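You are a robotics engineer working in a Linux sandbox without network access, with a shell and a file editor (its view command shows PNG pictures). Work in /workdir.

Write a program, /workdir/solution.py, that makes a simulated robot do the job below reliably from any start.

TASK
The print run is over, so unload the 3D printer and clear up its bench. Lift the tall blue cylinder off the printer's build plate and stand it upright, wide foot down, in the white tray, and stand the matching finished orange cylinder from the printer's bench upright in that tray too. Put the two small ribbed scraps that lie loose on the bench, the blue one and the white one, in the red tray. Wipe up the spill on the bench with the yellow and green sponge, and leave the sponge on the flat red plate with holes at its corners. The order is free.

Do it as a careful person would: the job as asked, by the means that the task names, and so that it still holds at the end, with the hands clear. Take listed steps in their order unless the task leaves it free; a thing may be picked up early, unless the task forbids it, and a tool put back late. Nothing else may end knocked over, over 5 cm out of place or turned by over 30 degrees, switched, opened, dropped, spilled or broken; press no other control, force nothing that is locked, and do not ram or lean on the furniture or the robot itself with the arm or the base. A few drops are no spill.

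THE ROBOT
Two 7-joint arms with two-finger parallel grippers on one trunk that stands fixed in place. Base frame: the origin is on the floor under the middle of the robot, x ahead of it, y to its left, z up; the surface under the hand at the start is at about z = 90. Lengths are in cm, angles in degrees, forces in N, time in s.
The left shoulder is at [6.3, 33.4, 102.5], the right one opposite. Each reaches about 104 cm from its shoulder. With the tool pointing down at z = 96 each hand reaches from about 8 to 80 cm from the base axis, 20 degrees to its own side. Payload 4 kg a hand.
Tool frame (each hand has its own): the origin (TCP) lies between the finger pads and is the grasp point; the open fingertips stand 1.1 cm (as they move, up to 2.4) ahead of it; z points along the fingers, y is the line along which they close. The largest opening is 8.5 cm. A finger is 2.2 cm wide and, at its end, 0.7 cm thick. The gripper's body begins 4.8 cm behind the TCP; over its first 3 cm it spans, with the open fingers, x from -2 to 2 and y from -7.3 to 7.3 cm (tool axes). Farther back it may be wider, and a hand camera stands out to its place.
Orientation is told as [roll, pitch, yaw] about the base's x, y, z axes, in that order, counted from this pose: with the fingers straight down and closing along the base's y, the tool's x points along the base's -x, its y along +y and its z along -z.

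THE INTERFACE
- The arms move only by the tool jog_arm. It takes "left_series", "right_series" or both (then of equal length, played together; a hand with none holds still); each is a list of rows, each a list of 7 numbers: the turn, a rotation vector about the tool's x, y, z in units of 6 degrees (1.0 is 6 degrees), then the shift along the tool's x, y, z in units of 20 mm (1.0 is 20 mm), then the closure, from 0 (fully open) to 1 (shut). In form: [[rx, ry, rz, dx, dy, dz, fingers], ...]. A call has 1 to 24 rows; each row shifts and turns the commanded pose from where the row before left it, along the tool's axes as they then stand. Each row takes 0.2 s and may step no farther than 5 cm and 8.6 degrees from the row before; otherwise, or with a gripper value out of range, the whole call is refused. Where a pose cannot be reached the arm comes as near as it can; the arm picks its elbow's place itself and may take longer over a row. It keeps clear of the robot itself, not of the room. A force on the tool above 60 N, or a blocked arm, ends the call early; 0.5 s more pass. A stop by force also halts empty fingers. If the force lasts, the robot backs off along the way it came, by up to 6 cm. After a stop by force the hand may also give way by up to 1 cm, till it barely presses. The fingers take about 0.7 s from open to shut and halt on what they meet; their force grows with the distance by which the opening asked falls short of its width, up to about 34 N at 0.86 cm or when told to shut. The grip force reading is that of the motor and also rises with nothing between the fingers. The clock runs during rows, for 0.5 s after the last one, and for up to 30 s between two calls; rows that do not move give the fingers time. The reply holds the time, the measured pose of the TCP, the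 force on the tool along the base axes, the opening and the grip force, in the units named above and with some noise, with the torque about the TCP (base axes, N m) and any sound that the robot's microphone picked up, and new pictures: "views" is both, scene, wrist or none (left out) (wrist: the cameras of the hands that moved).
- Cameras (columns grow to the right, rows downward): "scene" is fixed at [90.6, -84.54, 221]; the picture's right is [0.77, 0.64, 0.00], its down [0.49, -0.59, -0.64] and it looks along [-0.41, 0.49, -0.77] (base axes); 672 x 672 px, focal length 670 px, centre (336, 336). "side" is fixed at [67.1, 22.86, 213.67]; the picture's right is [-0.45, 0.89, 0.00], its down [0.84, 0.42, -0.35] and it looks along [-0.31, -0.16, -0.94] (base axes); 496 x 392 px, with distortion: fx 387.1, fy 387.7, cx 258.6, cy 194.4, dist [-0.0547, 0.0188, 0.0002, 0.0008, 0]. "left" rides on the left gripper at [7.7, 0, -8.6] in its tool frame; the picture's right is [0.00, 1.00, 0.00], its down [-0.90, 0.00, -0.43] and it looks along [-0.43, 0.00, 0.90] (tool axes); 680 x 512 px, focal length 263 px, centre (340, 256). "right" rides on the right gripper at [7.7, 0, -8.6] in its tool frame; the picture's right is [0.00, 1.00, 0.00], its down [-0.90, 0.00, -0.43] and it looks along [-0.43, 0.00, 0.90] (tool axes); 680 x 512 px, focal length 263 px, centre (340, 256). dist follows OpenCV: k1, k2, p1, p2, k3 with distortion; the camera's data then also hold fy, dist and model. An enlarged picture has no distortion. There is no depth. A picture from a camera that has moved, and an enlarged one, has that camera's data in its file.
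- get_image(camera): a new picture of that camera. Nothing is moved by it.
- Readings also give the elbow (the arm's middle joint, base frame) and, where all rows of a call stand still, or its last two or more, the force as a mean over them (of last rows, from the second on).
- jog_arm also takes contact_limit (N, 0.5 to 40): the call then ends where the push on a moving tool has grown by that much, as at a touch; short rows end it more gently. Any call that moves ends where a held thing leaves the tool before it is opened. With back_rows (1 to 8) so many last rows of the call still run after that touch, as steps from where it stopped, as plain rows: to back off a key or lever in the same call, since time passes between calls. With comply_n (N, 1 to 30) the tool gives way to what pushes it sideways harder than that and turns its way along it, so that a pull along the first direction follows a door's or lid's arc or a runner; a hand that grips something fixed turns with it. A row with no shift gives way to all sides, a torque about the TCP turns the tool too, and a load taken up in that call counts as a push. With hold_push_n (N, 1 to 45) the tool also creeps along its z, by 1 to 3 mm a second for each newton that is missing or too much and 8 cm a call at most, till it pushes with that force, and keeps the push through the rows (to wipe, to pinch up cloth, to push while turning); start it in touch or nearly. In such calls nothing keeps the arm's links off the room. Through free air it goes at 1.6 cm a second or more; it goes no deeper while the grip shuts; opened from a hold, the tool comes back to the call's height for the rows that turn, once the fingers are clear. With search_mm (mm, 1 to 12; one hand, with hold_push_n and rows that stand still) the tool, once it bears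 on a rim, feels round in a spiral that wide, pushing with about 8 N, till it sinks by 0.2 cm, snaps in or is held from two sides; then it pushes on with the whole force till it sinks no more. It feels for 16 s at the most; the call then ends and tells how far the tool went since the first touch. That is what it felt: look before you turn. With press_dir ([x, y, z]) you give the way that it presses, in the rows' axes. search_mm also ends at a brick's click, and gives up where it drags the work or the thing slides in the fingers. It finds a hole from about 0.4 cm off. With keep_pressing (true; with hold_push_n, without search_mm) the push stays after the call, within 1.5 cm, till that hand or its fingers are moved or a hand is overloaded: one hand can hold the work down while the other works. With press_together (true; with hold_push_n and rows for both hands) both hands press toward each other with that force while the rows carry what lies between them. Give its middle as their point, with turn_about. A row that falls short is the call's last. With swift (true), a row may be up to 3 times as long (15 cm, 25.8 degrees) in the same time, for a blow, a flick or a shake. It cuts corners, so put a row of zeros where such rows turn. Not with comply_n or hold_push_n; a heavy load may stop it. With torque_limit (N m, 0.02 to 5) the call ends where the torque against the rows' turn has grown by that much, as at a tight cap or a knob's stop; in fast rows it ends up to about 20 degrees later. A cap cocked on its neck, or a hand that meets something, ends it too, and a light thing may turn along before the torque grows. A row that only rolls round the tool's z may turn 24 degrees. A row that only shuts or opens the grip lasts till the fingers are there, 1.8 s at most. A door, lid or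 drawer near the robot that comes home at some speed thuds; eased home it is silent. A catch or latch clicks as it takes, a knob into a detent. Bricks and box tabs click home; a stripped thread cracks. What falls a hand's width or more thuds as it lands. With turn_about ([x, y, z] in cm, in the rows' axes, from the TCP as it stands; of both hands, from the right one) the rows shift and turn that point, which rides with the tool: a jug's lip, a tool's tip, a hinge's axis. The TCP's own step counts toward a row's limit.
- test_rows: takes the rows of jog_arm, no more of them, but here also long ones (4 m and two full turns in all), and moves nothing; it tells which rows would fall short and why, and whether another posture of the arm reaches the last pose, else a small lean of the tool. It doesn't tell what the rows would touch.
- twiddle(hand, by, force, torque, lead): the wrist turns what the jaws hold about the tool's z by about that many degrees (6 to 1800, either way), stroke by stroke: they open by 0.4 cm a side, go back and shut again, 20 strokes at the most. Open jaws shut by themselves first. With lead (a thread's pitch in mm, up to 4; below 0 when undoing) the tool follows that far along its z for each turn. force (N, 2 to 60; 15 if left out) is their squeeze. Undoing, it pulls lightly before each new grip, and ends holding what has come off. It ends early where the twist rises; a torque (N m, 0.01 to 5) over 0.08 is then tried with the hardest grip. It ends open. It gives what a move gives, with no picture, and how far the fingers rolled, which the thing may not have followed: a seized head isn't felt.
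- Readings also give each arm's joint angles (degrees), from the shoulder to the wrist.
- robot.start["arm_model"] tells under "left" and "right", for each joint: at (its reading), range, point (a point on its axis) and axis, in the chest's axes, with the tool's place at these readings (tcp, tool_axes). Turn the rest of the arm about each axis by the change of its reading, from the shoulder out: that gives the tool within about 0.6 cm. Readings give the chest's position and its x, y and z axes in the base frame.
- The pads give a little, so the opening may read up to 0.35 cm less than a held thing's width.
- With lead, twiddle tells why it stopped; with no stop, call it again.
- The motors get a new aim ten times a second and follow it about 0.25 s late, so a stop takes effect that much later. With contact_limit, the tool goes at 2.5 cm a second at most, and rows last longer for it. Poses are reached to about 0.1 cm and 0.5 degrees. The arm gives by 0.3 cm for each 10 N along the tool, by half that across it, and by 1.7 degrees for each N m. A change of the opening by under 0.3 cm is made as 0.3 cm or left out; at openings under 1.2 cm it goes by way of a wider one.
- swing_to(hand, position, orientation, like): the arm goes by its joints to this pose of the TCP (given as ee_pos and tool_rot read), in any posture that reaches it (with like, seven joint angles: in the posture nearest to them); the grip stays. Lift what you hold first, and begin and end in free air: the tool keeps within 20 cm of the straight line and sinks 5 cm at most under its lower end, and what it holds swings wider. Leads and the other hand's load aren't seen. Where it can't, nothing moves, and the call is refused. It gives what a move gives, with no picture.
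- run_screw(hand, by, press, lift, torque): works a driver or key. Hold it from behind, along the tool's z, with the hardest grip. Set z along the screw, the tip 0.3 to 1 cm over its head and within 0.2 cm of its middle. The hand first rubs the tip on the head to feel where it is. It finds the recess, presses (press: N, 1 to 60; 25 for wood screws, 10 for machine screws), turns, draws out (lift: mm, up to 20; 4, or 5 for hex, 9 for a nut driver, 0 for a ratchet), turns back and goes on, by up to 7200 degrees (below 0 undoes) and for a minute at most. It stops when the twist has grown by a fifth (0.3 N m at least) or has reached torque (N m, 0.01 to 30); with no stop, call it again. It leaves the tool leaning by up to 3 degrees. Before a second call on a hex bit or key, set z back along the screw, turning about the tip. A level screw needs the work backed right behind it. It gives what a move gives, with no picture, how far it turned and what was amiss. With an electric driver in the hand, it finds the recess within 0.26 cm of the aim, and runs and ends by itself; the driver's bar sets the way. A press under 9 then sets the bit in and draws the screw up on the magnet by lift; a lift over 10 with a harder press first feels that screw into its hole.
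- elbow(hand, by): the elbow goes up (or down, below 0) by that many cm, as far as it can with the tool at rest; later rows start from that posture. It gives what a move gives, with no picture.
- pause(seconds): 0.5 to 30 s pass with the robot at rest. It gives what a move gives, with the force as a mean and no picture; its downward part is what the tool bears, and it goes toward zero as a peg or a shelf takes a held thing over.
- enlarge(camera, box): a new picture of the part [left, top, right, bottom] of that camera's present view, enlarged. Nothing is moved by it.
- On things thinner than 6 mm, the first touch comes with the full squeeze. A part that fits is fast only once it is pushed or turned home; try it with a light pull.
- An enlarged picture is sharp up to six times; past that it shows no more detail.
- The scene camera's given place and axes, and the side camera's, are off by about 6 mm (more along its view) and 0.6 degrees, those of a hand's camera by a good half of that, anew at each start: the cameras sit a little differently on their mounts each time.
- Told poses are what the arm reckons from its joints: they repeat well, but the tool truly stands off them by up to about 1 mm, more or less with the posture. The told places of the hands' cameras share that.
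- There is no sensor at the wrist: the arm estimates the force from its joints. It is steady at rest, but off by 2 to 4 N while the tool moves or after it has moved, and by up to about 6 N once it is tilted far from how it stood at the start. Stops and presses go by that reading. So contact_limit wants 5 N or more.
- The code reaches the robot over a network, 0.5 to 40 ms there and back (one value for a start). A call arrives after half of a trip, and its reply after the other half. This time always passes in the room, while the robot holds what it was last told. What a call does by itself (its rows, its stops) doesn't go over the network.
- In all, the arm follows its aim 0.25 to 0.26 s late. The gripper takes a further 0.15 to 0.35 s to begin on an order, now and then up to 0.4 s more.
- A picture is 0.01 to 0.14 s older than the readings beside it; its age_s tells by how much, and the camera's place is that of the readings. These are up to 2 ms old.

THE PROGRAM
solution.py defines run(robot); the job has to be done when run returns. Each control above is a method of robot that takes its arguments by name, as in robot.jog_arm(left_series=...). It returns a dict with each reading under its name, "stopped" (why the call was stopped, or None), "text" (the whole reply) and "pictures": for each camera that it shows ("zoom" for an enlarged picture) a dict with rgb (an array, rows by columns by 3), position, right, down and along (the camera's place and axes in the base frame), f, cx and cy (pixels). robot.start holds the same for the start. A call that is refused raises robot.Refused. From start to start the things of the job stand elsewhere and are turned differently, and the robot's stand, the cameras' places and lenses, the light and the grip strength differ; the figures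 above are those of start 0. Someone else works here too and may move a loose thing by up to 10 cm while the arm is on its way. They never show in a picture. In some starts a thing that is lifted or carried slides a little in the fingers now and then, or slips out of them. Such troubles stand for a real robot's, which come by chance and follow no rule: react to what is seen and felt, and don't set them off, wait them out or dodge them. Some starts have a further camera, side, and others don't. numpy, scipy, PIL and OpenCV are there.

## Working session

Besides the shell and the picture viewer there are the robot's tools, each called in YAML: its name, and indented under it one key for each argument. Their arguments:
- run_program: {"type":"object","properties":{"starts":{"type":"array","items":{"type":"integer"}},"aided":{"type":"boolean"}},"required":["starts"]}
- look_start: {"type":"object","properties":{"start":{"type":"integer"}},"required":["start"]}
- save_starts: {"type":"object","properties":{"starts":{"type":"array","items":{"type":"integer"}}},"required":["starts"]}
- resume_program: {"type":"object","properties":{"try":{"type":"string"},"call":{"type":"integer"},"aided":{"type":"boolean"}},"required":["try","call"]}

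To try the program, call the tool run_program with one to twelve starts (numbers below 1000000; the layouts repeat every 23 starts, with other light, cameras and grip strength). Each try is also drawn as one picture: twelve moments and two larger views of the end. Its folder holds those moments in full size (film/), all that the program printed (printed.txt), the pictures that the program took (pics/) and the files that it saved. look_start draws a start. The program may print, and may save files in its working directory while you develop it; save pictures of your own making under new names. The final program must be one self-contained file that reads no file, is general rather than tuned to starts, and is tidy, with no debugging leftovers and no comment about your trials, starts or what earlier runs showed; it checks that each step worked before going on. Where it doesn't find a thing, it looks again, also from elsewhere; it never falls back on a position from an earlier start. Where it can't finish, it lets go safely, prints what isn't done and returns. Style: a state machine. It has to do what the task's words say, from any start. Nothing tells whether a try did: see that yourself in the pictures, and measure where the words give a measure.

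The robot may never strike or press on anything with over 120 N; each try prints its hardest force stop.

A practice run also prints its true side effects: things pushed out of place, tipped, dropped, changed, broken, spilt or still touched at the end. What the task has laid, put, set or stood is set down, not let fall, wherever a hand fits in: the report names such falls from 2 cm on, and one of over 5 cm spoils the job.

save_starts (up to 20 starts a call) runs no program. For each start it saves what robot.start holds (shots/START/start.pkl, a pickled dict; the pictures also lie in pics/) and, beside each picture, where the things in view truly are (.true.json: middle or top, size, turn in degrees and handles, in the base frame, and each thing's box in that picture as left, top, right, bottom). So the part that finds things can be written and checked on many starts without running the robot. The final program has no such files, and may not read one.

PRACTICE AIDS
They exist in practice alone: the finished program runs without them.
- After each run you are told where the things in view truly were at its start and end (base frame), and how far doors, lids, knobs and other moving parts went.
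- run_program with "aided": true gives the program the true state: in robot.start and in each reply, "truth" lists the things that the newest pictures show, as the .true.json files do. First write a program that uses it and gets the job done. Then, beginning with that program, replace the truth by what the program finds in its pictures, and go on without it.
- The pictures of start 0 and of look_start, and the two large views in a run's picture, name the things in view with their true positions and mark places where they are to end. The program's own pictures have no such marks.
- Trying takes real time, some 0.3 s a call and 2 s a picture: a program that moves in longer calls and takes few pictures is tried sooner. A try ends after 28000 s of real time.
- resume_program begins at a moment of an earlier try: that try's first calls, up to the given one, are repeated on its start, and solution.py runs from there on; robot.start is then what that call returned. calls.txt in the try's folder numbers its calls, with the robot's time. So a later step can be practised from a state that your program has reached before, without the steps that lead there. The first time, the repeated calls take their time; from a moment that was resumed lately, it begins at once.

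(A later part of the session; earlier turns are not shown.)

run_program:
  starts: [216,218,219,220,222,223,224,225,226,227,228,229]

```text
start 216: the program ran to its end; ended at 292 s after 205 calls; force stops 0; side effects: none; picture: runs/033_start216/film.png
truly, at the start (base frame, cm): blue cylinder middle [83.3, 2.7, 106.1], turned -92.0 degrees; finished parts tray top [32.3, -14.1, 90.3], turned -90.0 degrees; printed cylinder middle [30.2, -47.8, 96.8], turned 16.0 degrees; support scrap middle [46.1, -28.2, 90.5], turned -47.0 degrees; scrap tray middle [45.0, 7.0, 91.7], turned -90.0 degrees; support scrap middle [41.9, -48.4, 90.5], turned 21.0 degrees; sponge middle [26.3, 39.1, 91.6]; printed base plate middle [39.8, 25.3, 90.9], turned -169.0 degrees; cable chain middle [65.5, 8.7, 122.9], slid to 0.0 (shut 0.0, open 5.2); finished parts tray middle [32.3, -14.1, 91.5], turned -90.0 degrees; printer print button middle [61.9, -22.1, 105.2], slid to -0.0 (shut 0.0, open 0.2); support scrap middle [41.6, 2.9, 90.9], turned 20.0 degrees; printer heat button middle [61.9, -25.3, 105.2], slid to -0.0 (shut 0.0, open 0.2); printer purge button middle [61.9, -28.5, 105.2], slid to -0.0 (shut 0.0, open 0.2); printer home button middle [61.9, -22.1, 102.4], slid to -0.0 (shut 0.0, open 0.2); printer bed out button middle [61.9, -25.3, 102.4], slid to -0.0 (shut 0.0, open 0.2)
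truly, at the end (base frame, cm): blue cylinder middle [34.0, -19.6, 97.2], turned -156.0 degrees; finished parts tray top [32.3, -14.1, 90.3], turned -90.0 degrees; printed cylinder middle [29.4, -8.9, 97.2], turned 99.0 degrees; support scrap middle [46.3, 4.5, 90.9], turned -31.0 degrees; scrap tray middle [45.0, 7.0, 91.7], turned -90.0 degrees; support scrap middle [43.7, 9.3, 90.9], turned 79.0 degrees; sponge middle [40.1, 25.2, 93.4]; printed base plate middle [39.8, 25.3, 90.9], turned -169.0 degrees
truly, parts that move: cable chain slides from 0 (shut) to 52 (open) mm: 0 at the start, 0 to 0 on the way, 0 at the end; printer print button slides from 0 (shut) to 2 (open) mm: -0 at the start, -0 to -0 on the way, -0 at the end; printer heat button slides from 0 (shut) to 2 (open) mm: -0 at the start, -0 to -0 on the way, -0 at the end; printer purge button slides from 0 (shut) to 2 (open) mm: -0 at the start, -0 to -0 on the way, -0 at the end; printer home button slides from 0 (shut) to 2 (open) mm: -0 at the start, -0 to -0 on the way, -0 at the end; printer bed out button slides from 0 (shut) to 2 (open) mm: -0 at the start, -0 to -0 on the way, -0 at the end; printer stop button slides from 0 (shut) to 2 (open) mm: -0 at the start, -0 to -0 on the way, -0 at the end; printer unload button slides from 0 (shut) to 2 (open) mm: -0 at the start, -0 to -0 on the way, -0 at the end
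The job is done.

start 218: the program ran to its end; ended at 289 s after 207 calls; force stops 0; side effects: none; picture: runs/033_start218/film.png
truly, at the start (base frame, cm): blue cylinder middle [78.3, 7.7, 106.1], turned -92.0 degrees; finished parts tray top [27.7, -12.4, 90.3], turned 42.0 degrees; printed cylinder middle [24.4, -48.4, 96.8], turned -9.0 degrees; support scrap middle [55.7, -5.7, 90.5], turned 85.0 degrees; scrap tray middle [40.0, 13.1, 91.7], turned -126.0 degrees; support scrap middle [29.7, -39.3, 90.5], turned -98.0 degrees; sponge middle [28.0, 35.3, 91.6]; printed base plate middle [38.8, 32.8, 90.9], turned 89.0 degrees; cable chain middle [60.5, 13.7, 122.9], slid to 0.0 (shut 0.0, open 5.2); printer print button middle [56.9, -17.1, 105.2], slid to -0.0 (shut 0.0, open 0.2); printer heat button middle [56.9, -20.3, 105.2], slid to -0.0 (shut 0.0, open 0.2); support scrap middle [34.8, 11.8, 90.9], turned -16.0 degrees; printer purge button middle [56.9, -23.5, 105.2], slid to -0.0 (shut 0.0, open 0.2); printer home button middle [56.9, -17.1, 102.4], slid to -0.0 (shut 0.0, open 0.2); support scrap middle [43.4, 11.2, 90.9], turned -62.0 degrees; printer bed out button middle [56.9, -20.3, 102.4], slid to -0.0 (shut 0.0, open 0.2)
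truly, at the end (base frame, cm): blue cylinder middle [31.2, -6.3, 97.2], turned -137.0 degrees; printed cylinder middle [23.6, -16.0, 97.2], turned 82.0 degrees; support scrap middle [41.9, 16.0, 90.9], turned 154.0 degrees; scrap tray middle [40.0, 13.1, 91.7], turned -126.0 degrees; support scrap middle [40.0, 12.9, 90.9], turned -40.0 degrees; sponge middle [38.8, 32.7, 93.4]; printed base plate middle [38.8, 32.8, 90.9], turned 89.0 degrees; sanding block middle [50.5, 64.0, 91.5], turned -32.0 degrees
truly, parts that move: cable chain slides from 0 (shut) to 52 (open) mm: 0 at the start, 0 to 0 on the way, 0 at the end; printer print button slides from 0 (shut) to 2 (open) mm: -0 at the start, -0 to -0 on the way, -0 at the end; printer heat button slides from 0 (shut) to 2 (open) mm: -0 at the start, -0 to -0 on the way, -0 at the end; printer purge button slides from 0 (shut) to 2 (open) mm: -0 at the start, -0 to -0 on the way, -0 at the end; printer home button slides from 0 (shut) to 2 (open) mm: -0 at the start, -0 to -0 on the way, -0 at the end; printer bed out button slides from 0 (shut) to 2 (open) mm: -0 at the start, -0 to -0 on the way, -0 at the end; printer stop button slides from 0 (shut) to 2 (open) mm: -0 at the start, -0 to -0 on the way, -0 at the end; printer unload button slides from 0 (shut) to 2 (open) mm: -0 at the start, -0 to -0 on the way, -0 at the end
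The job is done.

start 219: the program ran to its end; ended at 325 s after 219 calls; force stops 0; side effects: none; picture: runs/033_start219/film.png
truly, at the start (base frame, cm): blue cylinder middle [83.3, 7.7, 106.1], turned -92.0 degrees; finished parts tray top [39.2, -13.6, 90.3], turned -87.0 degrees; printed cylinder middle [34.5, -37.9, 96.8], turned -64.0 degrees; support scrap middle [54.8, -3.1, 90.5], turned 132.0 degrees; scrap tray middle [45.4, 16.3, 91.7], turned -174.0 degrees; support scrap middle [27.4, -53.6, 90.5], turned 122.0 degrees; sponge middle [28.9, 37.4, 91.6]; printed base plate middle [42.4, 35.8, 90.9], turned 79.0 degrees; finished parts tray middle [39.2, -13.6, 91.5], turned -87.0 degrees; support scrap middle [40.9, 19.2, 90.9], turned -64.0 degrees; printer print button middle [61.9, -17.1, 105.2], slid to -0.0 (shut 0.0, open 0.2); printer heat button middle [61.9, -20.3, 105.2], slid to -0.0 (shut 0.0, open 0.2); printer home button middle [61.9, -17.1, 102.4], slid to -0.0 (shut 0.0, open 0.2); support scrap middle [46.3, 12.5, 90.9], turned -110.0 degrees; printer purge button middle [61.9, -23.5, 105.2], slid to -0.0 (shut 0.0, open 0.2); printer bed out button middle [61.9, -20.3, 102.4], slid to -0.0 (shut 0.0, open 0.2)
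truly, at the end (base frame, cm): blue cylinder middle [37.9, -18.9, 97.2], turned -102.0 degrees; finished parts tray top [39.2, -13.6, 90.3], turned -87.0 degrees; printed cylinder middle [38.9, -7.8, 97.2], turned -13.0 degrees; support scrap middle [49.1, 16.7, 90.9], turned 110.0 degrees; scrap tray middle [45.4, 16.3, 91.7], turned -174.0 degrees; support scrap middle [45.1, 16.1, 90.9], turned -150.0 degrees; sponge middle [42.4, 35.7, 93.4]; printed base plate middle [42.4, 35.8, 90.9], turned 79.0 degrees
truly, parts that move: printer print button slides from 0 (shut) to 2 (open) mm: -0 at the start, -0 to -0 on the way, -0 at the end; printer heat button slides from 0 (shut) to 2 (open) mm: -0 at the start, -0 to -0 on the way, -0 at the end; printer home button slides from 0 (shut) to 2 (open) mm: -0 at the start, -0 to -0 on the way, -0 at the end; printer purge button slides from 0 (shut) to 2 (open) mm: -0 at the start, -0 to -0 on the way, -0 at the end; printer bed out button slides from 0 (shut) to 2 (open) mm: -0 at the start, -0 to -0 on the way, -0 at the end; cable chain slides from 0 (shut) to 52 (open) mm: 0 at the start, 0 to 0 on the way, 0 at the end; printer gantry slides from 0 (shut) to 162 (open) mm: 0 at the start, 0 to 0 on the way, 0 at the end; print head slides from 0 (shut) to 100 (open) mm: 0 at the start, 0 to 0 on the way, 0 at the end
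The job is done.

start 220: the program ran to its end; ended at 314 s after 217 calls; force stops 0; side effects: none; picture: runs/033_start220/film.png
truly, at the start (base frame, cm): blue cylinder middle [83.3, 7.7, 106.1], turned -92.0 degrees; finished parts tray top [44.8, -16.2, 90.3], turned -12.0 degrees; printed cylinder middle [31.2, -46.1, 96.8], turned -176.0 degrees; support scrap middle [44.0, -1.2, 90.5], turned 123.0 degrees; scrap tray middle [46.1, 12.7, 91.7], turned -171.0 degrees; support scrap middle [43.5, -41.2, 90.5], turned -60.0 degrees; sponge middle [29.7, 44.0, 91.6]; printed base plate middle [44.0, 31.0, 90.9], turned -90.0 degrees; support scrap middle [41.5, 15.4, 90.9], turned -61.0 degrees; printer print button middle [61.9, -17.1, 105.2], slid to -0.0 (shut 0.0, open 0.2); finished parts tray middle [44.8, -16.2, 91.5], turned -12.0 degrees; printer heat button middle [61.9, -20.3, 105.2], slid to -0.0 (shut 0.0, open 0.2); cable chain middle [65.5, 13.7, 122.9], slid to 0.0 (shut 0.0, open 5.2); printer home button middle [61.9, -17.1, 102.4], slid to -0.0 (shut 0.0, open 0.2); printer purge button middle [61.9, -23.5, 105.2], slid to -0.0 (shut 0.0, open 0.2); support scrap middle [47.2, 9.0, 90.9], turned -107.0 degrees
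truly, at the end (base frame, cm): blue cylinder middle [38.9, -14.5, 97.2], turned -92.0 degrees; finished parts tray top [44.8, -16.2, 90.3], turned -12.0 degrees; printed cylinder middle [50.2, -17.2, 97.2], turned -126.0 degrees; support scrap middle [48.0, 15.8, 90.9], turned 170.0 degrees; scrap tray middle [46.1, 12.7, 91.7], turned -171.0 degrees; support scrap middle [45.1, 12.5, 90.9], turned -20.0 degrees; sponge middle [44.0, 31.0, 93.4]; printed base plate middle [44.0, 31.0, 90.9], turned -90.0 degrees
truly, parts that move: printer print button slides from 0 (shut) to 2 (open) mm: -0 at the start, -0 to -0 on the way, -0 at the end; printer heat button slides from 0 (shut) to 2 (open) mm: -0 at the start, -0 to -0 on the way, -0 at the end; cable chain slides from 0 (shut) to 52 (open) mm: 0 at the start, 0 to 0 on the way, 0 at the end; printer home button slides from 0 (shut) to 2 (open) mm: -0 at the start, -0 to -0 on the way, -0 at the end; printer purge button slides from 0 (shut) to 2 (open) mm: -0 at the start, -0 to -0 on the way, -0 at the end; printer bed out button slides from 0 (shut) to 2 (open) mm: -0 at the start, -0 to -0 on the way, -0 at the end; printer gantry slides from 0 (shut) to 162 (open) mm: 0 at the start, 0 to 0 on the way, 0 at the end; print head slides from 0 (shut) to 100 (open) mm: 0 at the start, 0 to 0 on the way, 0 at the end
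The job is done.

start 222: the program ran to its end; ended at 315 s after 211 calls; force stops 0; side effects: none; picture: runs/033_start222/film.png
truly, at the start (base frame, cm): blue cylinder middle [88.3, 12.7, 106.1], turned -92.0 degrees; finished parts tray top [39.5, -11.8, 90.3], turned 155.0 degrees; printed cylinder middle [38.6, -48.5, 96.8], turned -79.0 degrees; support scrap middle [65.6, -4.1, 90.5], turned -101.0 degrees; scrap tray middle [48.0, 27.0, 91.7], turned 94.0 degrees; support scrap middle [53.5, -37.8, 90.5], turned 53.0 degrees; sponge middle [31.3, 46.9, 91.6]; printed base plate middle [51.0, 55.7, 90.9], turned 22.0 degrees; finished parts tray middle [39.5, -11.8, 91.5], turned 155.0 degrees; printer print button middle [66.9, -12.1, 105.2], slid to -0.0 (shut 0.0, open 0.2); printer home button middle [66.9, -12.1, 102.4], slid to -0.0 (shut 0.0, open 0.2); support scrap middle [44.2, 26.2, 90.9], turned 158.0 degrees; printer heat button middle [66.9, -15.3, 105.2], slid to -0.0 (shut 0.0, open 0.2); printer unload button middle [66.9, -12.1, 99.7], slid to -0.0 (shut 0.0, open 0.2); printer bed out button middle [66.9, -15.3, 102.4], slid to -0.0 (shut 0.0, open 0.2); printer load button middle [66.9, -15.3, 99.7], slid to -0.0 (shut 0.0, open 0.2)
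truly, at the end (base frame, cm): blue cylinder middle [34.3, -9.1, 97.2], turned -136.0 degrees; finished parts tray top [39.5, -11.8, 90.3], turned 155.0 degrees; printed cylinder middle [44.5, -14.1, 97.2], turned -32.0 degrees; support scrap middle [46.6, 30.5, 90.9], turned 10.0 degrees; scrap tray middle [48.0, 27.0, 91.7], turned 94.0 degrees; support scrap middle [49.3, 26.0, 90.9], turned 100.0 degrees; sponge middle [50.8, 55.7, 93.4]; printed base plate middle [51.0, 55.7, 90.9], turned 22.0 degrees
truly, parts that move: printer print button slides from 0 (shut) to 2 (open) mm: -0 at the start, -0 to -0 on the way, -0 at the end; printer home button slides from 0 (shut) to 2 (open) mm: -0 at the start, -0 to -0 on the way, -0 at the end; printer heat button slides from 0 (shut) to 2 (open) mm: -0 at the start, -0 to -0 on the way, -0 at the end; printer unload button slides from 0 (shut) to 2 (open) mm: -0 at the start, -0 to -0 on the way, -0 at the end; printer bed out button slides from 0 (shut) to 2 (open) mm: -0 at the start, -0 to -0 on the way, -0 at the end; printer load button slides from 0 (shut) to 2 (open) mm: -0 at the start, -0 to -0 on the way, -0 at the end; printer purge button slides from 0 (shut) to 2 (open) mm: -0 at the start, -0 to -0 on the way, -0 at the end; cable chain slides from 0 (shut) to 52 (open) mm: 0 at the start, 0 to 0 on the way, 0 at the end
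The job is done.

start 223: the program ran to its end; ended at 368 s after 342 calls; force stops 0; side effects: none; picture: runs/033_start223/film.png
truly, at the start (base frame, cm): blue cylinder middle [88.3, 7.7, 106.1], turned -92.0 degrees; finished parts tray top [31.7, -16.9, 90.3], turned -90.0 degrees; printed cylinder middle [50.6, -32.4, 96.8], turned 166.0 degrees; support scrap middle [48.8, 0.6, 90.5], turned 93.0 degrees; scrap tray middle [50.1, 15.6, 91.7], turned -61.0 degrees; support scrap middle [52.6, -45.8, 90.5], turned 41.0 degrees; sponge middle [31.7, 31.1, 91.6]; printed base plate middle [45.5, 32.5, 90.9], turned -19.0 degrees; finished parts tray middle [31.7, -16.9, 91.5], turned -90.0 degrees; support scrap middle [49.2, 10.4, 90.9], turned 49.0 degrees; support scrap middle [53.2, 17.9, 90.9], turned 3.0 degrees; printer print button middle [66.9, -17.1, 105.2], slid to -0.0 (shut 0.0, open 0.2); cable chain middle [70.5, 13.7, 122.9], slid to 0.0 (shut 0.0, open 5.2); printer heat button middle [66.9, -20.3, 105.2], slid to -0.0 (shut 0.0, open 0.2); printer purge button middle [66.9, -23.5, 105.2], slid to -0.0 (shut 0.0, open 0.2); printer home button middle [66.9, -17.1, 102.4], slid to -0.0 (shut 0.0, open 0.2)
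truly, at the end (base frame, cm): blue cylinder middle [33.7, -22.3, 97.2], turned -154.0 degrees; finished parts tray top [31.7, -16.9, 90.3], turned -90.0 degrees; printed cylinder middle [31.9, -11.1, 97.2], turned -95.0 degrees; support scrap middle [52.7, 13.1, 90.9], turned 120.0 degrees; scrap tray middle [50.1, 15.6, 91.7], turned -61.0 degrees; support scrap middle [49.0, 15.1, 90.9], turned 80.0 degrees; sponge middle [45.5, 32.6, 93.4]; printed base plate middle [45.5, 32.5, 90.9], turned -19.0 degrees; finished parts tray middle [31.7, -16.9, 91.5], turned -90.0 degrees; support scrap middle [49.2, 10.4, 90.9], turned 49.0 degrees; printer print button middle [66.9, -17.1, 105.2], slid to -0.0 (shut 0.0, open 0.2); printer home button middle [66.9, -17.1, 102.4], slid to -0.0 (shut 0.0, open 0.2); printer heat button middle [66.9, -20.3, 105.2], slid to -0.0 (shut 0.0, open 0.2); printer unload button middle [66.9, -17.1, 99.7], slid to -0.0 (shut 0.0, open 0.2); printer bed out button middle [66.9, -20.3, 102.4], slid to -0.0 (shut 0.0, open 0.2); printer load button middle [66.9, -20.3, 99.7], slid to -0.0 (shut 0.0, open 0.2)
truly, parts that move: printer print button slides from 0 (shut) to 2 (open) mm: -0 at the start, -0 to -0 on the way, -0 at the end; cable chain slides from 0 (shut) to 52 (open) mm: 0 at the start, 0 to 0 on the way, 0 at the end; printer heat button slides from 0 (shut) to 2 (open) mm: -0 at the start, -0 to -0 on the way, -0 at the end; printer purge button slides from 0 (shut) to 2 (open) mm: -0 at the start, -0 to -0 on the way, -0 at the end; printer home button slides from 0 (shut) to 2 (open) mm: -0 at the start, -0 to -0 on the way, -0 at the end; printer gantry slides from 0 (shut) to 162 (open) mm: 0 at the start, 0 to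 0 on the way, 0 at the end; print head slides from 0 (shut) to 100 (open) mm: 0 at the start, 0 to 0 on the way, 0 at the end; printer bed out button slides from 0 (shut) to 2 (open) mm: -0 at the start, -0 to -0 on the way, -0 at the end
carry (orange cylinder): stopped in row 4 (right hand): the held thing
carry (orange cylinder): the elbow hangs too low to go on
carry (orange cylinder): the elbow hangs too low to go on
carry (orange cylinder): the elbow hangs too low to go on
carry (orange cylinder): the elbow hangs too low to go on
carry (orange cylinder): the elbow hangs too low to go on
carry (orange cylinder): the elbow hangs too low to go on
carry (orange cylinder): the elbow hangs too low to go on
carry (orange cylinder): the elbow hangs too low to go on
carry (orange cylinder): the elbow hangs too low to go on
carry (orange cylinder): the elbow hangs too low to go on
carry (orange cylinder): the elbow hangs too low to go on
carry (orange cylinder): the elbow hangs too low to go on
inspect (orange cylinder): the elbow hangs too low to go on
finish (orange cylinder): the elbow hangs too low to go on
Not done: the orange cylinder is not in the white tray.

start 224: the program ran to its end; ended at 411 s after 280 calls; force stops 0; side effects: none; picture: runs/033_start224/film.png
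truly, at the start (base frame, cm): blue cylinder middle [83.3, 17.7, 106.1], turned -92.0 degrees; finished parts tray top [30.3, -4.7, 90.3], turned 138.0 degrees; printed cylinder middle [22.6, -38.6, 96.8], turned -96.0 degrees; support scrap middle [61.3, 7.1, 90.5], turned 140.0 degrees; scrap tray middle [43.7, 22.8, 91.7], turned 7.0 degrees; support scrap middle [29.0, -21.8, 90.5], turned 34.0 degrees; sponge middle [26.4, 45.9, 91.6]; printed base plate middle [42.7, 37.9, 90.9], turned 26.0 degrees; printer print button middle [61.9, -7.1, 105.2], slid to -0.0 (shut 0.0, open 0.2); printer heat button middle [61.9, -10.3, 105.2], slid to -0.0 (shut 0.0, open 0.2); finished parts tray middle [30.3, -4.7, 91.5], turned 138.0 degrees; printer purge button middle [61.9, -13.5, 105.2], slid to -0.0 (shut 0.0, open 0.2); printer home button middle [61.9, -7.1, 102.4], slid to -0.0 (shut 0.0, open 0.2); cable chain middle [65.5, 23.7, 122.9], slid to 0.0 (shut 0.0, open 5.2); printer bed out button middle [61.9, -10.3, 102.4], slid to -0.0 (shut 0.0, open 0.2); printer stop button middle [61.9, -13.5, 102.4], slid to -0.0 (shut 0.0, open 0.2)
truly, at the end (base frame, cm): blue cylinder middle [26.4, -1.4, 97.2], turned -134.0 degrees; finished parts tray top [30.3, -4.7, 90.3], turned 138.0 degrees; printed cylinder middle [34.2, -9.0, 97.2], turned -47.0 degrees; support scrap middle [46.1, 23.9, 90.9], turned 120.0 degrees; scrap tray middle [43.7, 22.8, 91.7], turned 7.0 degrees; support scrap middle [41.5, 19.8, 90.9], turned 80.0 degrees; sponge middle [42.6, 37.9, 93.4]; printed base plate middle [42.7, 37.9, 90.9], turned 26.0 degrees
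truly, parts that move: printer print button slides from 0 (shut) to 2 (open) mm: -0 at the start, -0 to -0 on the way, -0 at the end; printer heat button slides from 0 (shut) to 2 (open) mm: -0 at the start, -0 to -0 on the way, -0 at the end; printer purge button slides from 0 (shut) to 2 (open) mm: -0 at the start, -0 to -0 on the way, -0 at the end; printer home button slides from 0 (shut) to 2 (open) mm: -0 at the start, -0 to -0 on the way, -0 at the end; cable chain slides from 0 (shut) to 52 (open) mm: 0 at the start, 0 to 0 on the way, 0 at the end; printer bed out button slides from 0 (shut) to 2 (open) mm: -0 at the start, -0 to -0 on the way, -0 at the end; printer stop button slides from 0 (shut) to 2 (open) mm: -0 at the start, -0 to -0 on the way, -0 at the end; printer gantry slides from 0 (shut) to 162 (open) mm: 0 at the start, 0 to 0 on the way, 0 at the end
grip (white scrap): the fingers closed to 0.0 cm
draw_out (blue scrap): the arm fell short
The job is done.

start 225: the program ran to its end; ended at 474 s after 368 calls; force stops 0; side effects: stray scrap was dropped, not set down; support scrap was let fall 11 cm into its place; picture: runs/033_start225/film.png
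truly, at the start (base frame, cm): blue cylinder middle [78.3, 7.7, 106.1], turned -92.0 degrees; finished parts tray top [23.2, -10.9, 90.3], turned -72.0 degrees; printed cylinder middle [31.6, -48.3, 96.8], turned 66.0 degrees; support scrap middle [48.0, -8.0, 90.5], turned -151.0 degrees; scrap tray middle [40.8, 16.1, 91.7], turned 170.0 degrees; support scrap middle [19.0, -52.0, 90.5], turned -117.0 degrees; sponge middle [19.0, 36.9, 91.6]; printed base plate middle [34.8, 52.8, 90.9], turned 79.0 degrees; cable chain middle [60.5, 13.7, 122.9], slid to 0.0 (shut 0.0, open 5.2); printer print button middle [56.9, -17.1, 105.2], slid to -0.0 (shut 0.0, open 0.2); printer heat button middle [56.9, -20.3, 105.2], slid to -0.0 (shut 0.0, open 0.2); support scrap middle [37.3, 20.1, 90.9], turned -80.0 degrees; printer purge button middle [56.9, -23.5, 105.2], slid to -0.0 (shut 0.0, open 0.2); printer home button middle [56.9, -17.1, 102.4], slid to -0.0 (shut 0.0, open 0.2); support scrap middle [40.7, 12.2, 90.9], turned -126.0 degrees; printer bed out button middle [56.9, -20.3, 102.4], slid to -0.0 (shut 0.0, open 0.2)
truly, at the end (base frame, cm): blue cylinder middle [26.1, -15.2, 97.2], turned -152.0 degrees; finished parts tray top [23.2, -10.9, 90.3], turned -72.0 degrees; printed cylinder middle [21.4, -5.4, 97.2], turned 157.0 degrees; support scrap middle [39.9, 16.0, 90.9], turned -100.0 degrees; scrap tray middle [40.8, 16.1, 91.7], turned 170.0 degrees; support scrap middle [35.3, 8.6, 90.9], turned 21.0 degrees; sponge middle [34.7, 53.2, 93.4]; printed base plate middle [34.8, 52.8, 90.9], turned 79.0 degrees; sanding block middle [50.5, 64.0, 91.5], turned -32.0 degrees
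truly, parts that move: cable chain slides from 0 (shut) to 52 (open) mm: 0 at the start, 0 to 0 on the way, 0 at the end; printer print button slides from 0 (shut) to 2 (open) mm: -0 at the start, -0 to -0 on the way, -0 at the end; printer heat button slides from 0 (shut) to 2 (open) mm: -0 at the start, -0 to -0 on the way, -0 at the end; printer purge button slides from 0 (shut) to 2 (open) mm: -0 at the start, -0 to -0 on the way, -0 at the end; printer home button slides from 0 (shut) to 2 (open) mm: -0 at the start, -0 to -0 on the way, -0 at the end; printer bed out button slides from 0 (shut) to 2 (open) mm: -0 at the start, -0 to -0 on the way, -0 at the end; printer gantry slides from 0 (shut) to 162 (open) mm: 0 at the start, 0 to 0 on the way, 0 at the end; print head slides from 0 (shut) to 100 (open) mm: 0 at the start, 0 to 0 on the way, 0 at the end
carry (white scrap): stopped in row 24 (right hand): the held thing le
find (white scrap): the white scrap is nowhere to be seen
find (white scrap): the white scrap is nowhere to be seen
find (white scrap): the white scrap is nowhere to be seen
Not done: the white scrap is not in the red tray.

start 226: the program ran to its end; ended at 312 s after 215 calls; force stops 0; side effects: none; picture: runs/033_start226/film.png
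truly, at the start (base frame, cm): blue cylinder middle [78.3, -37.3, 106.1], turned -92.0 degrees; finished parts tray top [25.8, -58.5, 90.3], turned 153.0 degrees; printed cylinder middle [18.0, -85.0, 96.8], turned -161.0 degrees; support scrap middle [54.7, -60.1, 90.5], turned -74.0 degrees; scrap tray middle [40.9, -32.6, 91.7], turned -20.0 degrees; support scrap middle [37.4, -96.3, 90.5], turned -129.0 degrees; sponge middle [24.7, -4.2, 91.6]; printed base plate middle [36.0, -11.8, 90.9], turned 92.0 degrees; open glue pot middle [47.0, -6.5, 90.9], turned -90.0 degrees; foam glue dabber middle [51.5, -12.5, 92.5]; cable chain middle [60.5, -31.3, 122.9], slid to 0.0 (shut 0.0, open 5.2); support scrap middle [43.6, -37.2, 90.9], turned 90.0 degrees; finished parts tray middle [25.8, -58.5, 91.5], turned 153.0 degrees; support scrap middle [41.7, -28.8, 90.9], turned 44.0 degrees; printer gantry middle [67.3, -38.6, 121.9], slid to 0.0 (shut 0.0, open 16.2); laptop lid middle [68.4, 5.4, 102.2], turned to 123.0 degrees (shut 0.0, open 135.0)
truly, at the end (base frame, cm): blue cylinder middle [31.1, -59.9, 97.2], turned 167.0 degrees; finished parts tray top [25.8, -58.5, 90.3], turned 153.0 degrees; printed cylinder middle [21.1, -56.1, 97.2], turned -150.0 degrees; scrap tray middle [40.9, -32.6, 91.7], turned -20.0 degrees; support scrap middle [39.3, -33.5, 90.9], turned -73.0 degrees; sponge middle [36.0, -11.7, 93.4]; printed base plate middle [36.0, -11.8, 90.9], turned 92.0 degrees; finished parts tray middle [25.8, -58.5, 91.5], turned 153.0 degrees; support scrap middle [43.6, -37.2, 90.9], turned 90.0 degrees; memory stick middle [50.0, -75.8, 93.0], turned -90.0 degrees
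truly, parts that move: cable chain slides from 0 (shut) to 52 (open) mm: 0 at the start, 0 to 0 on the way, 0 at the end; printer gantry slides from 0 (shut) to 162 (open) mm: 0 at the start, 0 to 0 on the way, 0 at the end; laptop lid turns from 0 (shut) to 135 (open) degrees: 123 at the start, 123 to 123 on the way, 123 at the end; print head slides from 0 (shut) to 100 (open) mm: 0 at the start, 0 to 0 on the way, 0 at the end; parts scale tare button slides from 0 (shut) to 2 (open) mm: -0 at the start, -0 to -0 on the way, -0 at the end; printer print button slides from 0 (shut) to 2 (open) mm: -0 at the start, -0 to -0 on the way, -0 at the end; printer home button slides from 0 (shut) to 2 (open) mm: -0 at the start, -0 to -0 on the way, -0 at the end; printer heat button slides from 0 (shut) to 2 (open) mm: -0 at the start, -0 to -0 on the way, -0 at the end
The job is done.

start 227: the program ran to its end; ended at 338 s after 220 calls; force stops 0; side effects: none; picture: runs/033_start227/film.png
truly, at the start (base frame, cm): blue cylinder middle [78.3, 12.7, 106.1], turned -92.0 degrees; finished parts tray top [34.7, -9.3, 90.3], turned -177.0 degrees; printed cylinder middle [36.7, -31.2, 96.8], turned 60.0 degrees; support scrap middle [53.5, -0.4, 90.5], turned 167.0 degrees; scrap tray middle [40.7, 13.9, 91.7], turned -167.0 degrees; support scrap middle [30.8, -43.6, 90.5], turned 135.0 degrees; sponge middle [21.8, 40.0, 91.6]; printed base plate middle [36.2, 38.4, 90.9], turned -80.0 degrees; printer print button middle [56.9, -12.1, 105.2], slid to -0.0 (shut 0.0, open 0.2); printer heat button middle [56.9, -15.3, 105.2], slid to -0.0 (shut 0.0, open 0.2); cable chain middle [60.5, 18.7, 122.9], slid to 0.0 (shut 0.0, open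 5.2); printer purge button middle [56.9, -18.5, 105.2], slid to -0.0 (shut 0.0, open 0.2); printer home button middle [56.9, -12.1, 102.4], slid to -0.0 (shut 0.0, open 0.2); printer bed out button middle [56.9, -15.3, 102.4], slid to -0.0 (shut 0.0, open 0.2); printer stop button middle [56.9, -18.5, 102.4], slid to -0.0 (shut 0.0, open 0.2); printer unload button middle [56.9, -12.1, 99.7], slid to -0.0 (shut 0.0, open 0.2)
truly, at the end (base frame, cm): blue cylinder middle [40.3, -9.0, 97.2], turned -94.0 degrees; finished parts tray top [34.7, -9.3, 90.3], turned -177.0 degrees; printed cylinder middle [29.3, -9.7, 97.2], turned 96.0 degrees; support scrap middle [44.2, 15.7, 90.9], turned -161.0 degrees; scrap tray middle [40.7, 13.9, 91.7], turned -167.0 degrees; support scrap middle [40.6, 13.6, 90.9], turned -150.0 degrees; sponge middle [36.4, 38.3, 93.4]; printed base plate middle [36.2, 38.4, 90.9], turned -80.0 degrees; open glue pot middle [47.0, 43.5, 90.9], turned -90.0 degrees; sanding block middle [50.5, 69.0, 91.5], turned -32.0 degrees
truly, parts that move: printer print button slides from 0 (shut) to 2 (open) mm: -0 at the start, -0 to -0 on the way, -0 at the end; printer heat button slides from 0 (shut) to 2 (open) mm: -0 at the start, -0 to -0 on the way, -0 at the end; cable chain slides from 0 (shut) to 52 (open) mm: 0 at the start, 0 to 0 on the way, 0 at the end; printer purge button slides from 0 (shut) to 2 (open) mm: -0 at the start, -0 to -0 on the way, -0 at the end; printer home button slides from 0 (shut) to 2 (open) mm: -0 at the start, -0 to -0 on the way, -0 at the end; printer bed out button slides from 0 (shut) to 2 (open) mm: -0 at the start, -0 to -0 on the way, -0 at the end; printer stop button slides from 0 (shut) to 2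 (open) mm: -0 at the start, -0 to -0 on the way, -0 at the end; printer unload button slides from 0 (shut) to 2 (open) mm: -0 at the start, -0 to -0 on the way, -0 at the end
The job is done.

start 228: the program ran to its end; ended at 306 s after 212 calls; force stops 0; side effects: none; picture: runs/033_start228/film.png
truly, at the start (base frame, cm): blue cylinder middle [88.3, 7.7, 106.1], turned -92.0 degrees; finished parts tray top [38.4, -15.1, 90.3], turned -172.0 degrees; printed cylinder middle [49.7, -42.3, 96.8], turned -145.0 degrees; support scrap middle [60.7, -13.9, 90.5], turned 31.0 degrees; scrap tray middle [51.9, 8.9, 91.7], turned 2.0 degrees; support scrap middle [50.7, -27.9, 90.5], turned 154.0 degrees; sponge middle [29.3, 28.8, 91.6]; printed base plate middle [44.6, 28.3, 90.9], turned -81.0 degrees; finished parts tray middle [38.4, -15.1, 91.5], turned -172.0 degrees; support scrap middle [51.3, 12.8, 90.9], turned 66.0 degrees; cable chain middle [70.5, 13.7, 122.9], slid to 0.0 (shut 0.0, open 5.2); support scrap middle [56.1, 5.6, 90.9], turned 112.0 degrees; printer print button middle [66.9, -17.1, 105.2], slid to -0.0 (shut 0.0, open 0.2); printer heat button middle [66.9, -20.3, 105.2], slid to -0.0 (shut 0.0, open 0.2); printer purge button middle [66.9, -23.5, 105.2], slid to -0.0 (shut 0.0, open 0.2); printer home button middle [66.9, -17.1, 102.4], slid to -0.0 (shut 0.0, open 0.2)
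truly, at the end (base frame, cm): blue cylinder middle [43.4, -13.9, 97.2], turned -83.0 degrees; finished parts tray top [38.4, -15.1, 90.3], turned -171.0 degrees; printed cylinder middle [32.8, -15.9, 97.2], turned -92.0 degrees; support scrap middle [55.2, 8.9, 90.9], turned 69.0 degrees; scrap tray middle [51.9, 8.9, 91.7], turned 2.0 degrees; support scrap middle [49.4, 7.6, 90.9], turned -180.0 degrees; sponge middle [44.7, 27.9, 93.4]; printed base plate middle [44.6, 28.3, 90.9], turned -81.0 degrees
truly, parts that move: cable chain slides from 0 (shut) to 52 (open) mm: 0 at the start, 0 to 0 on the way, 0 at the end; printer print button slides from 0 (shut) to 2 (open) mm: -0 at the start, -0 to -0 on the way, -0 at the end; printer heat button slides from 0 (shut) to 2 (open) mm: -0 at the start, -0 to -0 on the way, -0 at the end; printer purge button slides from 0 (shut) to 2 (open) mm: -0 at the start, -0 to -0 on the way, -0 at the end; printer home button slides from 0 (shut) to 2 (open) mm: -0 at the start, -0 to -0 on the way, -0 at the end; printer bed out button slides from 0 (shut) to 2 (open) mm: -0 at the start, -0 to -0 on the way, -0 at the end; printer stop button slides from 0 (shut) to 2 (open) mm: -0 at the start, -0 to -0 on the way, -0 at the end; printer unload button slides from 0 (shut) to 2 (open) mm: -0 at the start, -0 to -0 on the way, -0 at the end
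The job is done.

start 229: the program ran to its end; ended at 394 s after 248 calls; force stops 0; side effects: none; picture: runs/033_start229/film.png
truly, at the start (base frame, cm): blue cylinder middle [78.3, 7.7, 106.1], turned -92.0 degrees; finished parts tray top [34.8, -13.7, 90.3], turned 0.0 degrees; printed cylinder middle [32.0, -50.1, 96.8], turned 97.0 degrees; support scrap middle [50.7, -20.9, 90.5], turned -136.0 degrees; scrap tray middle [40.0, 12.0, 91.7], turned -90.0 degrees; support scrap middle [23.9, -59.5, 90.5], turned -127.0 degrees; sponge middle [23.5, 33.2, 91.6]; printed base plate middle [30.7, 51.2, 90.9], turned -125.0 degrees; cable chain middle [60.5, 13.7, 122.9], slid to 0.0 (shut 0.0, open 5.2); printer heat button middle [56.9, -20.3, 105.2], slid to -0.0 (shut 0.0, open 0.2); printer print button middle [56.9, -17.1, 105.2], slid to -0.0 (shut 0.0, open 0.2); printer purge button middle [56.9, -23.5, 105.2], slid to -0.0 (shut 0.0, open 0.2); support scrap middle [36.6, 7.9, 90.9], turned 20.0 degrees; finished parts tray middle [34.8, -13.7, 91.5], turned 0.0 degrees; support scrap middle [43.9, 12.5, 90.9], turned -26.0 degrees; printer bed out button middle [56.9, -20.3, 102.4], slid to -0.0 (shut 0.0, open 0.2)
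truly, at the end (base frame, cm): blue cylinder middle [40.4, -13.5, 97.2], turned -112.0 degrees; finished parts tray top [34.8, -13.7, 90.3], turned 0.0 degrees; printed cylinder middle [29.2, -13.6, 97.2], turned 167.0 degrees; support scrap middle [41.7, 8.9, 90.9], turned -97.0 degrees; scrap tray middle [40.0, 12.0, 91.7], turned -90.0 degrees; support scrap middle [38.6, 13.4, 90.9], turned 0.0 degrees; sponge middle [30.6, 50.8, 93.4]; printed base plate middle [30.7, 51.2, 90.9], turned -125.0 degrees; sanding block middle [50.5, 64.0, 91.5], turned -32.0 degrees
truly, parts that move: cable chain slides from 0 (shut) to 52 (open) mm: 0 at the start, 0 to 0 on the way, 0 at the end; printer heat button slides from 0 (shut) to 2 (open) mm: -0 at the start, -0 to -0 on the way, -0 at the end; printer print button slides from 0 (shut) to 2 (open) mm: -0 at the start, -0 to -0 on the way, -0 at the end; printer purge button slides from 0 (shut) to 2 (open) mm: -0 at the start, -0 to -0 on the way, -0 at the end; printer bed out button slides from 0 (shut) to 2 (open) mm: -0 at the start, -0 to -0 on the way, -0 at the end; printer home button slides from 0 (shut) to 2 (open) mm: -0 at the start, -0 to -0 on the way, -0 at the end; printer stop button slides from 0 (shut) to 2 (open) mm: -0 at the start, -0 to -0 on the way, -0 at the end; printer load button slides from 0 (shut) to 2 (open) mm: -0 at the start, -0 to -0 on the way, -0 at the end
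grip (blue scrap): the fingers closed to 0.0 cm
The job is done.
```

```bash
cd /workdir && ls && ls runs | tail -20 && grep -v UNTWIST runs/033_start223/log.txt | cut -c1-220 | tail -80
```

```text
dev
pics
runs
shots
solution.py
src
start0
030_start201
030_start202
030_start213
030_start214
030_start215
030_start221
031_start213
032_start213
033_start216
033_start218
033_start219
033_start220
033_start222
033_start223
033_start224
033_start225
033_start226
033_start227
033_start228
033_start229
  test: right hand would fall short: row 11, 12, 13, 14, 15, 16, 17, 18, 19 (row 11: the arm would meet the robot's body; short by 0.3 cm and 5.0 degrees; another posture of the arm reaches the last pose)
  test: right hand would fall short: row 11, 12, 13, 14, 15, 16, 17, 18 (row 11: the arm would meet the robot's body; short by 0.5 cm and 3.0 degrees; another posture of the arm reaches the last pose)
  test: right hand would fall short: row 8, 9, 10, 11, 12, 13, 14, 15 (row 8: the arm would meet the robot's body; short by 0.6 cm and 6.0 degrees; another posture of the arm reaches the last pose)
  route right [ 32. -13. 108. 275.  52.   0.] None 0.1s
  test: right hand would fall short: row 8, 9, 10, 11, 12, 13, 14 (row 8: the arm would meet the robot's body; short by 0.2 cm and 8.0 degrees; another posture of the arm reaches the last pose)
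  test: right hand would fall short: row 12, 13, 14, 15, 16, 17, 18 (row 12: the arm would meet the robot's body; short by 0.3 cm and 8.0 degrees; another posture of the arm reaches the last pose)
  test: right hand would fall short: row 9, 10, 11, 12, 13, 14, 15 (row 9: the arm would meet the robot's body; short by 1.1 cm and 6.0 degrees; another posture of the arm reaches the last pose)
  test: right hand would fall short: row 9, 10, 11, 12, 13 (row 9: the arm would meet the robot's body; short by 0.8 cm and 10.0 degrees; another posture of the arm reaches the last pose)
  route right [ 32. -11. 108. 274.  52.   0.] None 0.1s
  test: right hand would fall short: row 8, 9, 10, 11, 12, 13, 14 (row 8: the arm would meet the robot's body; short by 0.2 cm and 8.0 degrees; another posture of the arm reaches the last pose)
  test: right hand would fall short: row 12, 13, 14, 15, 16, 17, 18 (row 12: the arm would meet the robot's body; short by 0.3 cm and 8.0 degrees; another posture of the arm reaches the last pose)
  test: right hand would fall short: row 9, 10, 11, 12, 13, 14, 15 (row 9: the arm would meet the robot's body; short by 1.1 cm and 6.0 degrees; another posture of the arm reaches the last pose)
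  test: right hand would fall short: row 9, 10, 11, 12, 13, 14 (row 9: the arm would meet the robot's body; short by 0.3 cm and 6.0 degrees; another posture of the arm reaches the last pose)
  route right [ 32. -11. 108. 274.  52.   0.] None 0.1s
!! SETBACK the elbow hangs too low to go on
PRINT carry (orange cylinder): the elbow hangs too low to go on
== RECOVER orange cylinder call 282 cpu 27
== CARRY orange cylinder call 285 cpu 27
  test: right hand would fall short: row 8, 9, 10, 11, 12, 13, 14 (row 8: the arm would meet the robot's body; short by 0.5 cm and 9.0 degrees; another posture of the arm reaches the last pose)
  test: right hand would fall short: row 11, 12, 13, 14, 15, 16, 17, 18, 19 (row 11: the arm would meet the robot's body; short by 0.3 cm and 5.0 degrees; another posture of the arm reaches the last pose)
  test: right hand would fall short: row 11, 12, 13, 14, 15, 16, 17, 18 (row 11: the arm would meet the robot's body; short by 0.5 cm and 3.0 degrees; another posture of the arm reaches the last pose)
  test: right hand would fall short: row 10, 11, 12, 13 (row 10: the arm would meet the robot's body; short by 2.0 cm and 14.0 degrees; another posture of the arm reaches the last pose)
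  route right [ 32. -13. 108. 275.  52.   0.] None 0.1s
  test: right hand would fall short: row 8, 9, 10, 11, 12, 13, 14 (row 8: the arm would meet the robot's body; short by 0.5 cm and 9.0 degrees; another posture of the arm reaches the last pose)
  test: right hand would fall short: row 11, 12, 13, 14, 15, 16, 17, 18, 19 (row 11: the arm would meet the robot's body; short by 0.3 cm and 5.0 degrees; another posture of the arm reaches the last pose)
  test: right hand would fall short: row 11, 12, 13, 14, 15, 16, 17, 18 (row 11: the arm would meet the robot's body; short by 0.5 cm and 3.0 degrees; another posture of the arm reaches the last pose)
  test: right hand would fall short: row 8, 9, 10, 11, 12, 13, 14, 15 (row 8: the arm would meet the robot's body; short by 0.6 cm and 6.0 degrees; another posture of the arm reaches the last pose)
  route right [ 32. -13. 108. 275.  52.   0.] None 0.1s
  test: right hand would fall short: row 8, 9, 10, 11, 12, 13, 14 (row 8: the arm would meet the robot's body; short by 0.2 cm and 8.0 degrees; another posture of the arm reaches the last pose)
  test: right hand would fall short: row 12, 13, 14, 15, 16, 17, 18 (row 12: the arm would meet the robot's body; short by 0.3 cm and 8.0 degrees; another posture of the arm reaches the last pose)
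  test: right hand would fall short: row 9, 10, 11, 12, 13, 14, 15 (row 9: the arm would meet the robot's body; short by 1.1 cm and 6.0 degrees; another posture of the arm reaches the last pose)
  test: right hand would fall short: row 9, 10, 11, 12, 13 (row 9: the arm would meet the robot's body; short by 0.8 cm and 10.0 degrees; another posture of the arm reaches the last pose)
  route right [ 32. -11. 108. 274.  52.   0.] None 0.1s
  test: right hand would fall short: row 8, 9, 10, 11, 12, 13, 14 (row 8: the arm would meet the robot's body; short by 0.2 cm and 8.0 degrees; another posture of the arm reaches the last pose)
  test: right hand would fall short: row 12, 13, 14, 15, 16, 17, 18 (row 12: the arm would meet the robot's body; short by 0.3 cm and 8.0 degrees; another posture of the arm reaches the last pose)
  test: right hand would fall short: row 9, 10, 11, 12, 13, 14, 15 (row 9: the arm would meet the robot's body; short by 1.1 cm and 6.0 degrees; another posture of the arm reaches the last pose)
  test: right hand would fall short: row 9, 10, 11, 12, 13, 14 (row 9: the arm would meet the robot's body; short by 0.3 cm and 6.0 degrees; another posture of the arm reaches the last pose)
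  route right [ 32. -11. 108. 274.  52.   0.] None 0.1s
  test: right hand would fall short: row 8, 9, 10, 11, 12, 13, 14 (row 8: the arm would meet the robot's body; short by 0.2 cm and 7.0 degrees; another posture of the arm reaches the last pose)
  test: right hand would fall short: row 12, 13, 14, 15, 16, 17, 18 (row 12: the arm would meet the robot's body; short by 0.2 cm and 9.0 degrees; another posture of the arm reaches the last pose)
  test: right hand would fall short: row 9, 10, 11, 12, 13, 14, 15 (row 9: the arm would meet the robot's body; short by 0.9 cm and 5.0 degrees; another posture of the arm reaches the last pose)
  test: right hand would fall short: row 11, 12, 13, 14 (row 11: the arm would meet the robot's body; short by 1.8 cm and 12.0 degrees; another posture of the arm reaches the last pose)
  route right [ 32. -10. 108. 274.  52.   0.] None 0.1s
  test: right hand would fall short: row 8, 9, 10, 11, 12, 13, 14 (row 8: the arm would meet the robot's body; short by 0.2 cm and 7.0 degrees; another posture of the arm reaches the last pose)
  test: right hand would fall short: row 12, 13, 14, 15, 16, 17, 18 (row 12: the arm would meet the robot's body; short by 0.2 cm and 9.0 degrees; another posture of the arm reaches the last pose)
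  test: right hand would fall short: row 9, 10, 11, 12, 13, 14, 15 (row 9: the arm would meet the robot's body; short by 0.9 cm and 5.0 degrees; another posture of the arm reaches the last pose)
  test: right hand would fall short: row 8, 9, 10, 11, 12, 13, 14, 15 (row 8: the arm would meet the robot's body; short by 0.4 cm and 5.0 degrees; another posture of the arm reaches the last pose)
  route right [ 32. -10. 108. 274.  52.   0.] None 0.1s
!! SETBACK the elbow hangs too low to go on
PRINT carry (orange cylinder): the elbow hangs too low to go on
== RECOVER orange cylinder call 311 cpu 28
== CARRY orange cylinder call 314 cpu 28
!! SETBACK the elbow hangs too low to go on
PRINT carry (orange cylinder): the elbow hangs too low to go on
== RECOVER orange cylinder call 316 cpu 28
== CARRY orange cylinder call 319 cpu 28
!! SETBACK the elbow hangs too low to go on
PRINT carry (orange cylinder): the elbow hangs too low to go on
== RECOVER orange cylinder call 321 cpu 28
== CARRY orange cylinder call 324 cpu 28
!! SETBACK the elbow hangs too low to go on
PRINT carry (orange cylinder): the elbow hangs too low to go on
== RECOVER orange cylinder call 326 cpu 28
== CARRY orange cylinder call 329 cpu 28
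!! SETBACK the elbow hangs too low to go on
PRINT carry (orange cylinder): the elbow hangs too low to go on
== RECOVER orange cylinder call 331 cpu 29
== GIVE_UP orange cylinder call 333 cpu 29
  stop row 24 (right hand): the force on the tool changed by as much as [ 31.21 -10.26 101.25] w 3.08
  feel left 1.9 [ 31.21 -10.26 101.25]
  fingers 5.58 5.6 z 101.25
== CHOOSE orange cylinder call 336 cpu 29
== INSPECT orange cylinder call 336 cpu 29
!! SETBACK the elbow hangs too low to go on
PRINT inspect (orange cylinder): the elbow hangs too low to go on
== RECOVER orange cylinder call 338 cpu 29
== FINISH orange cylinder call 340 cpu 29
!! SETBACK the elbow hangs too low to go on
PRINT finish (orange cylinder): the elbow hangs too low to go on
PRINT Not done: the orange cylinder is not in the white tray.
```

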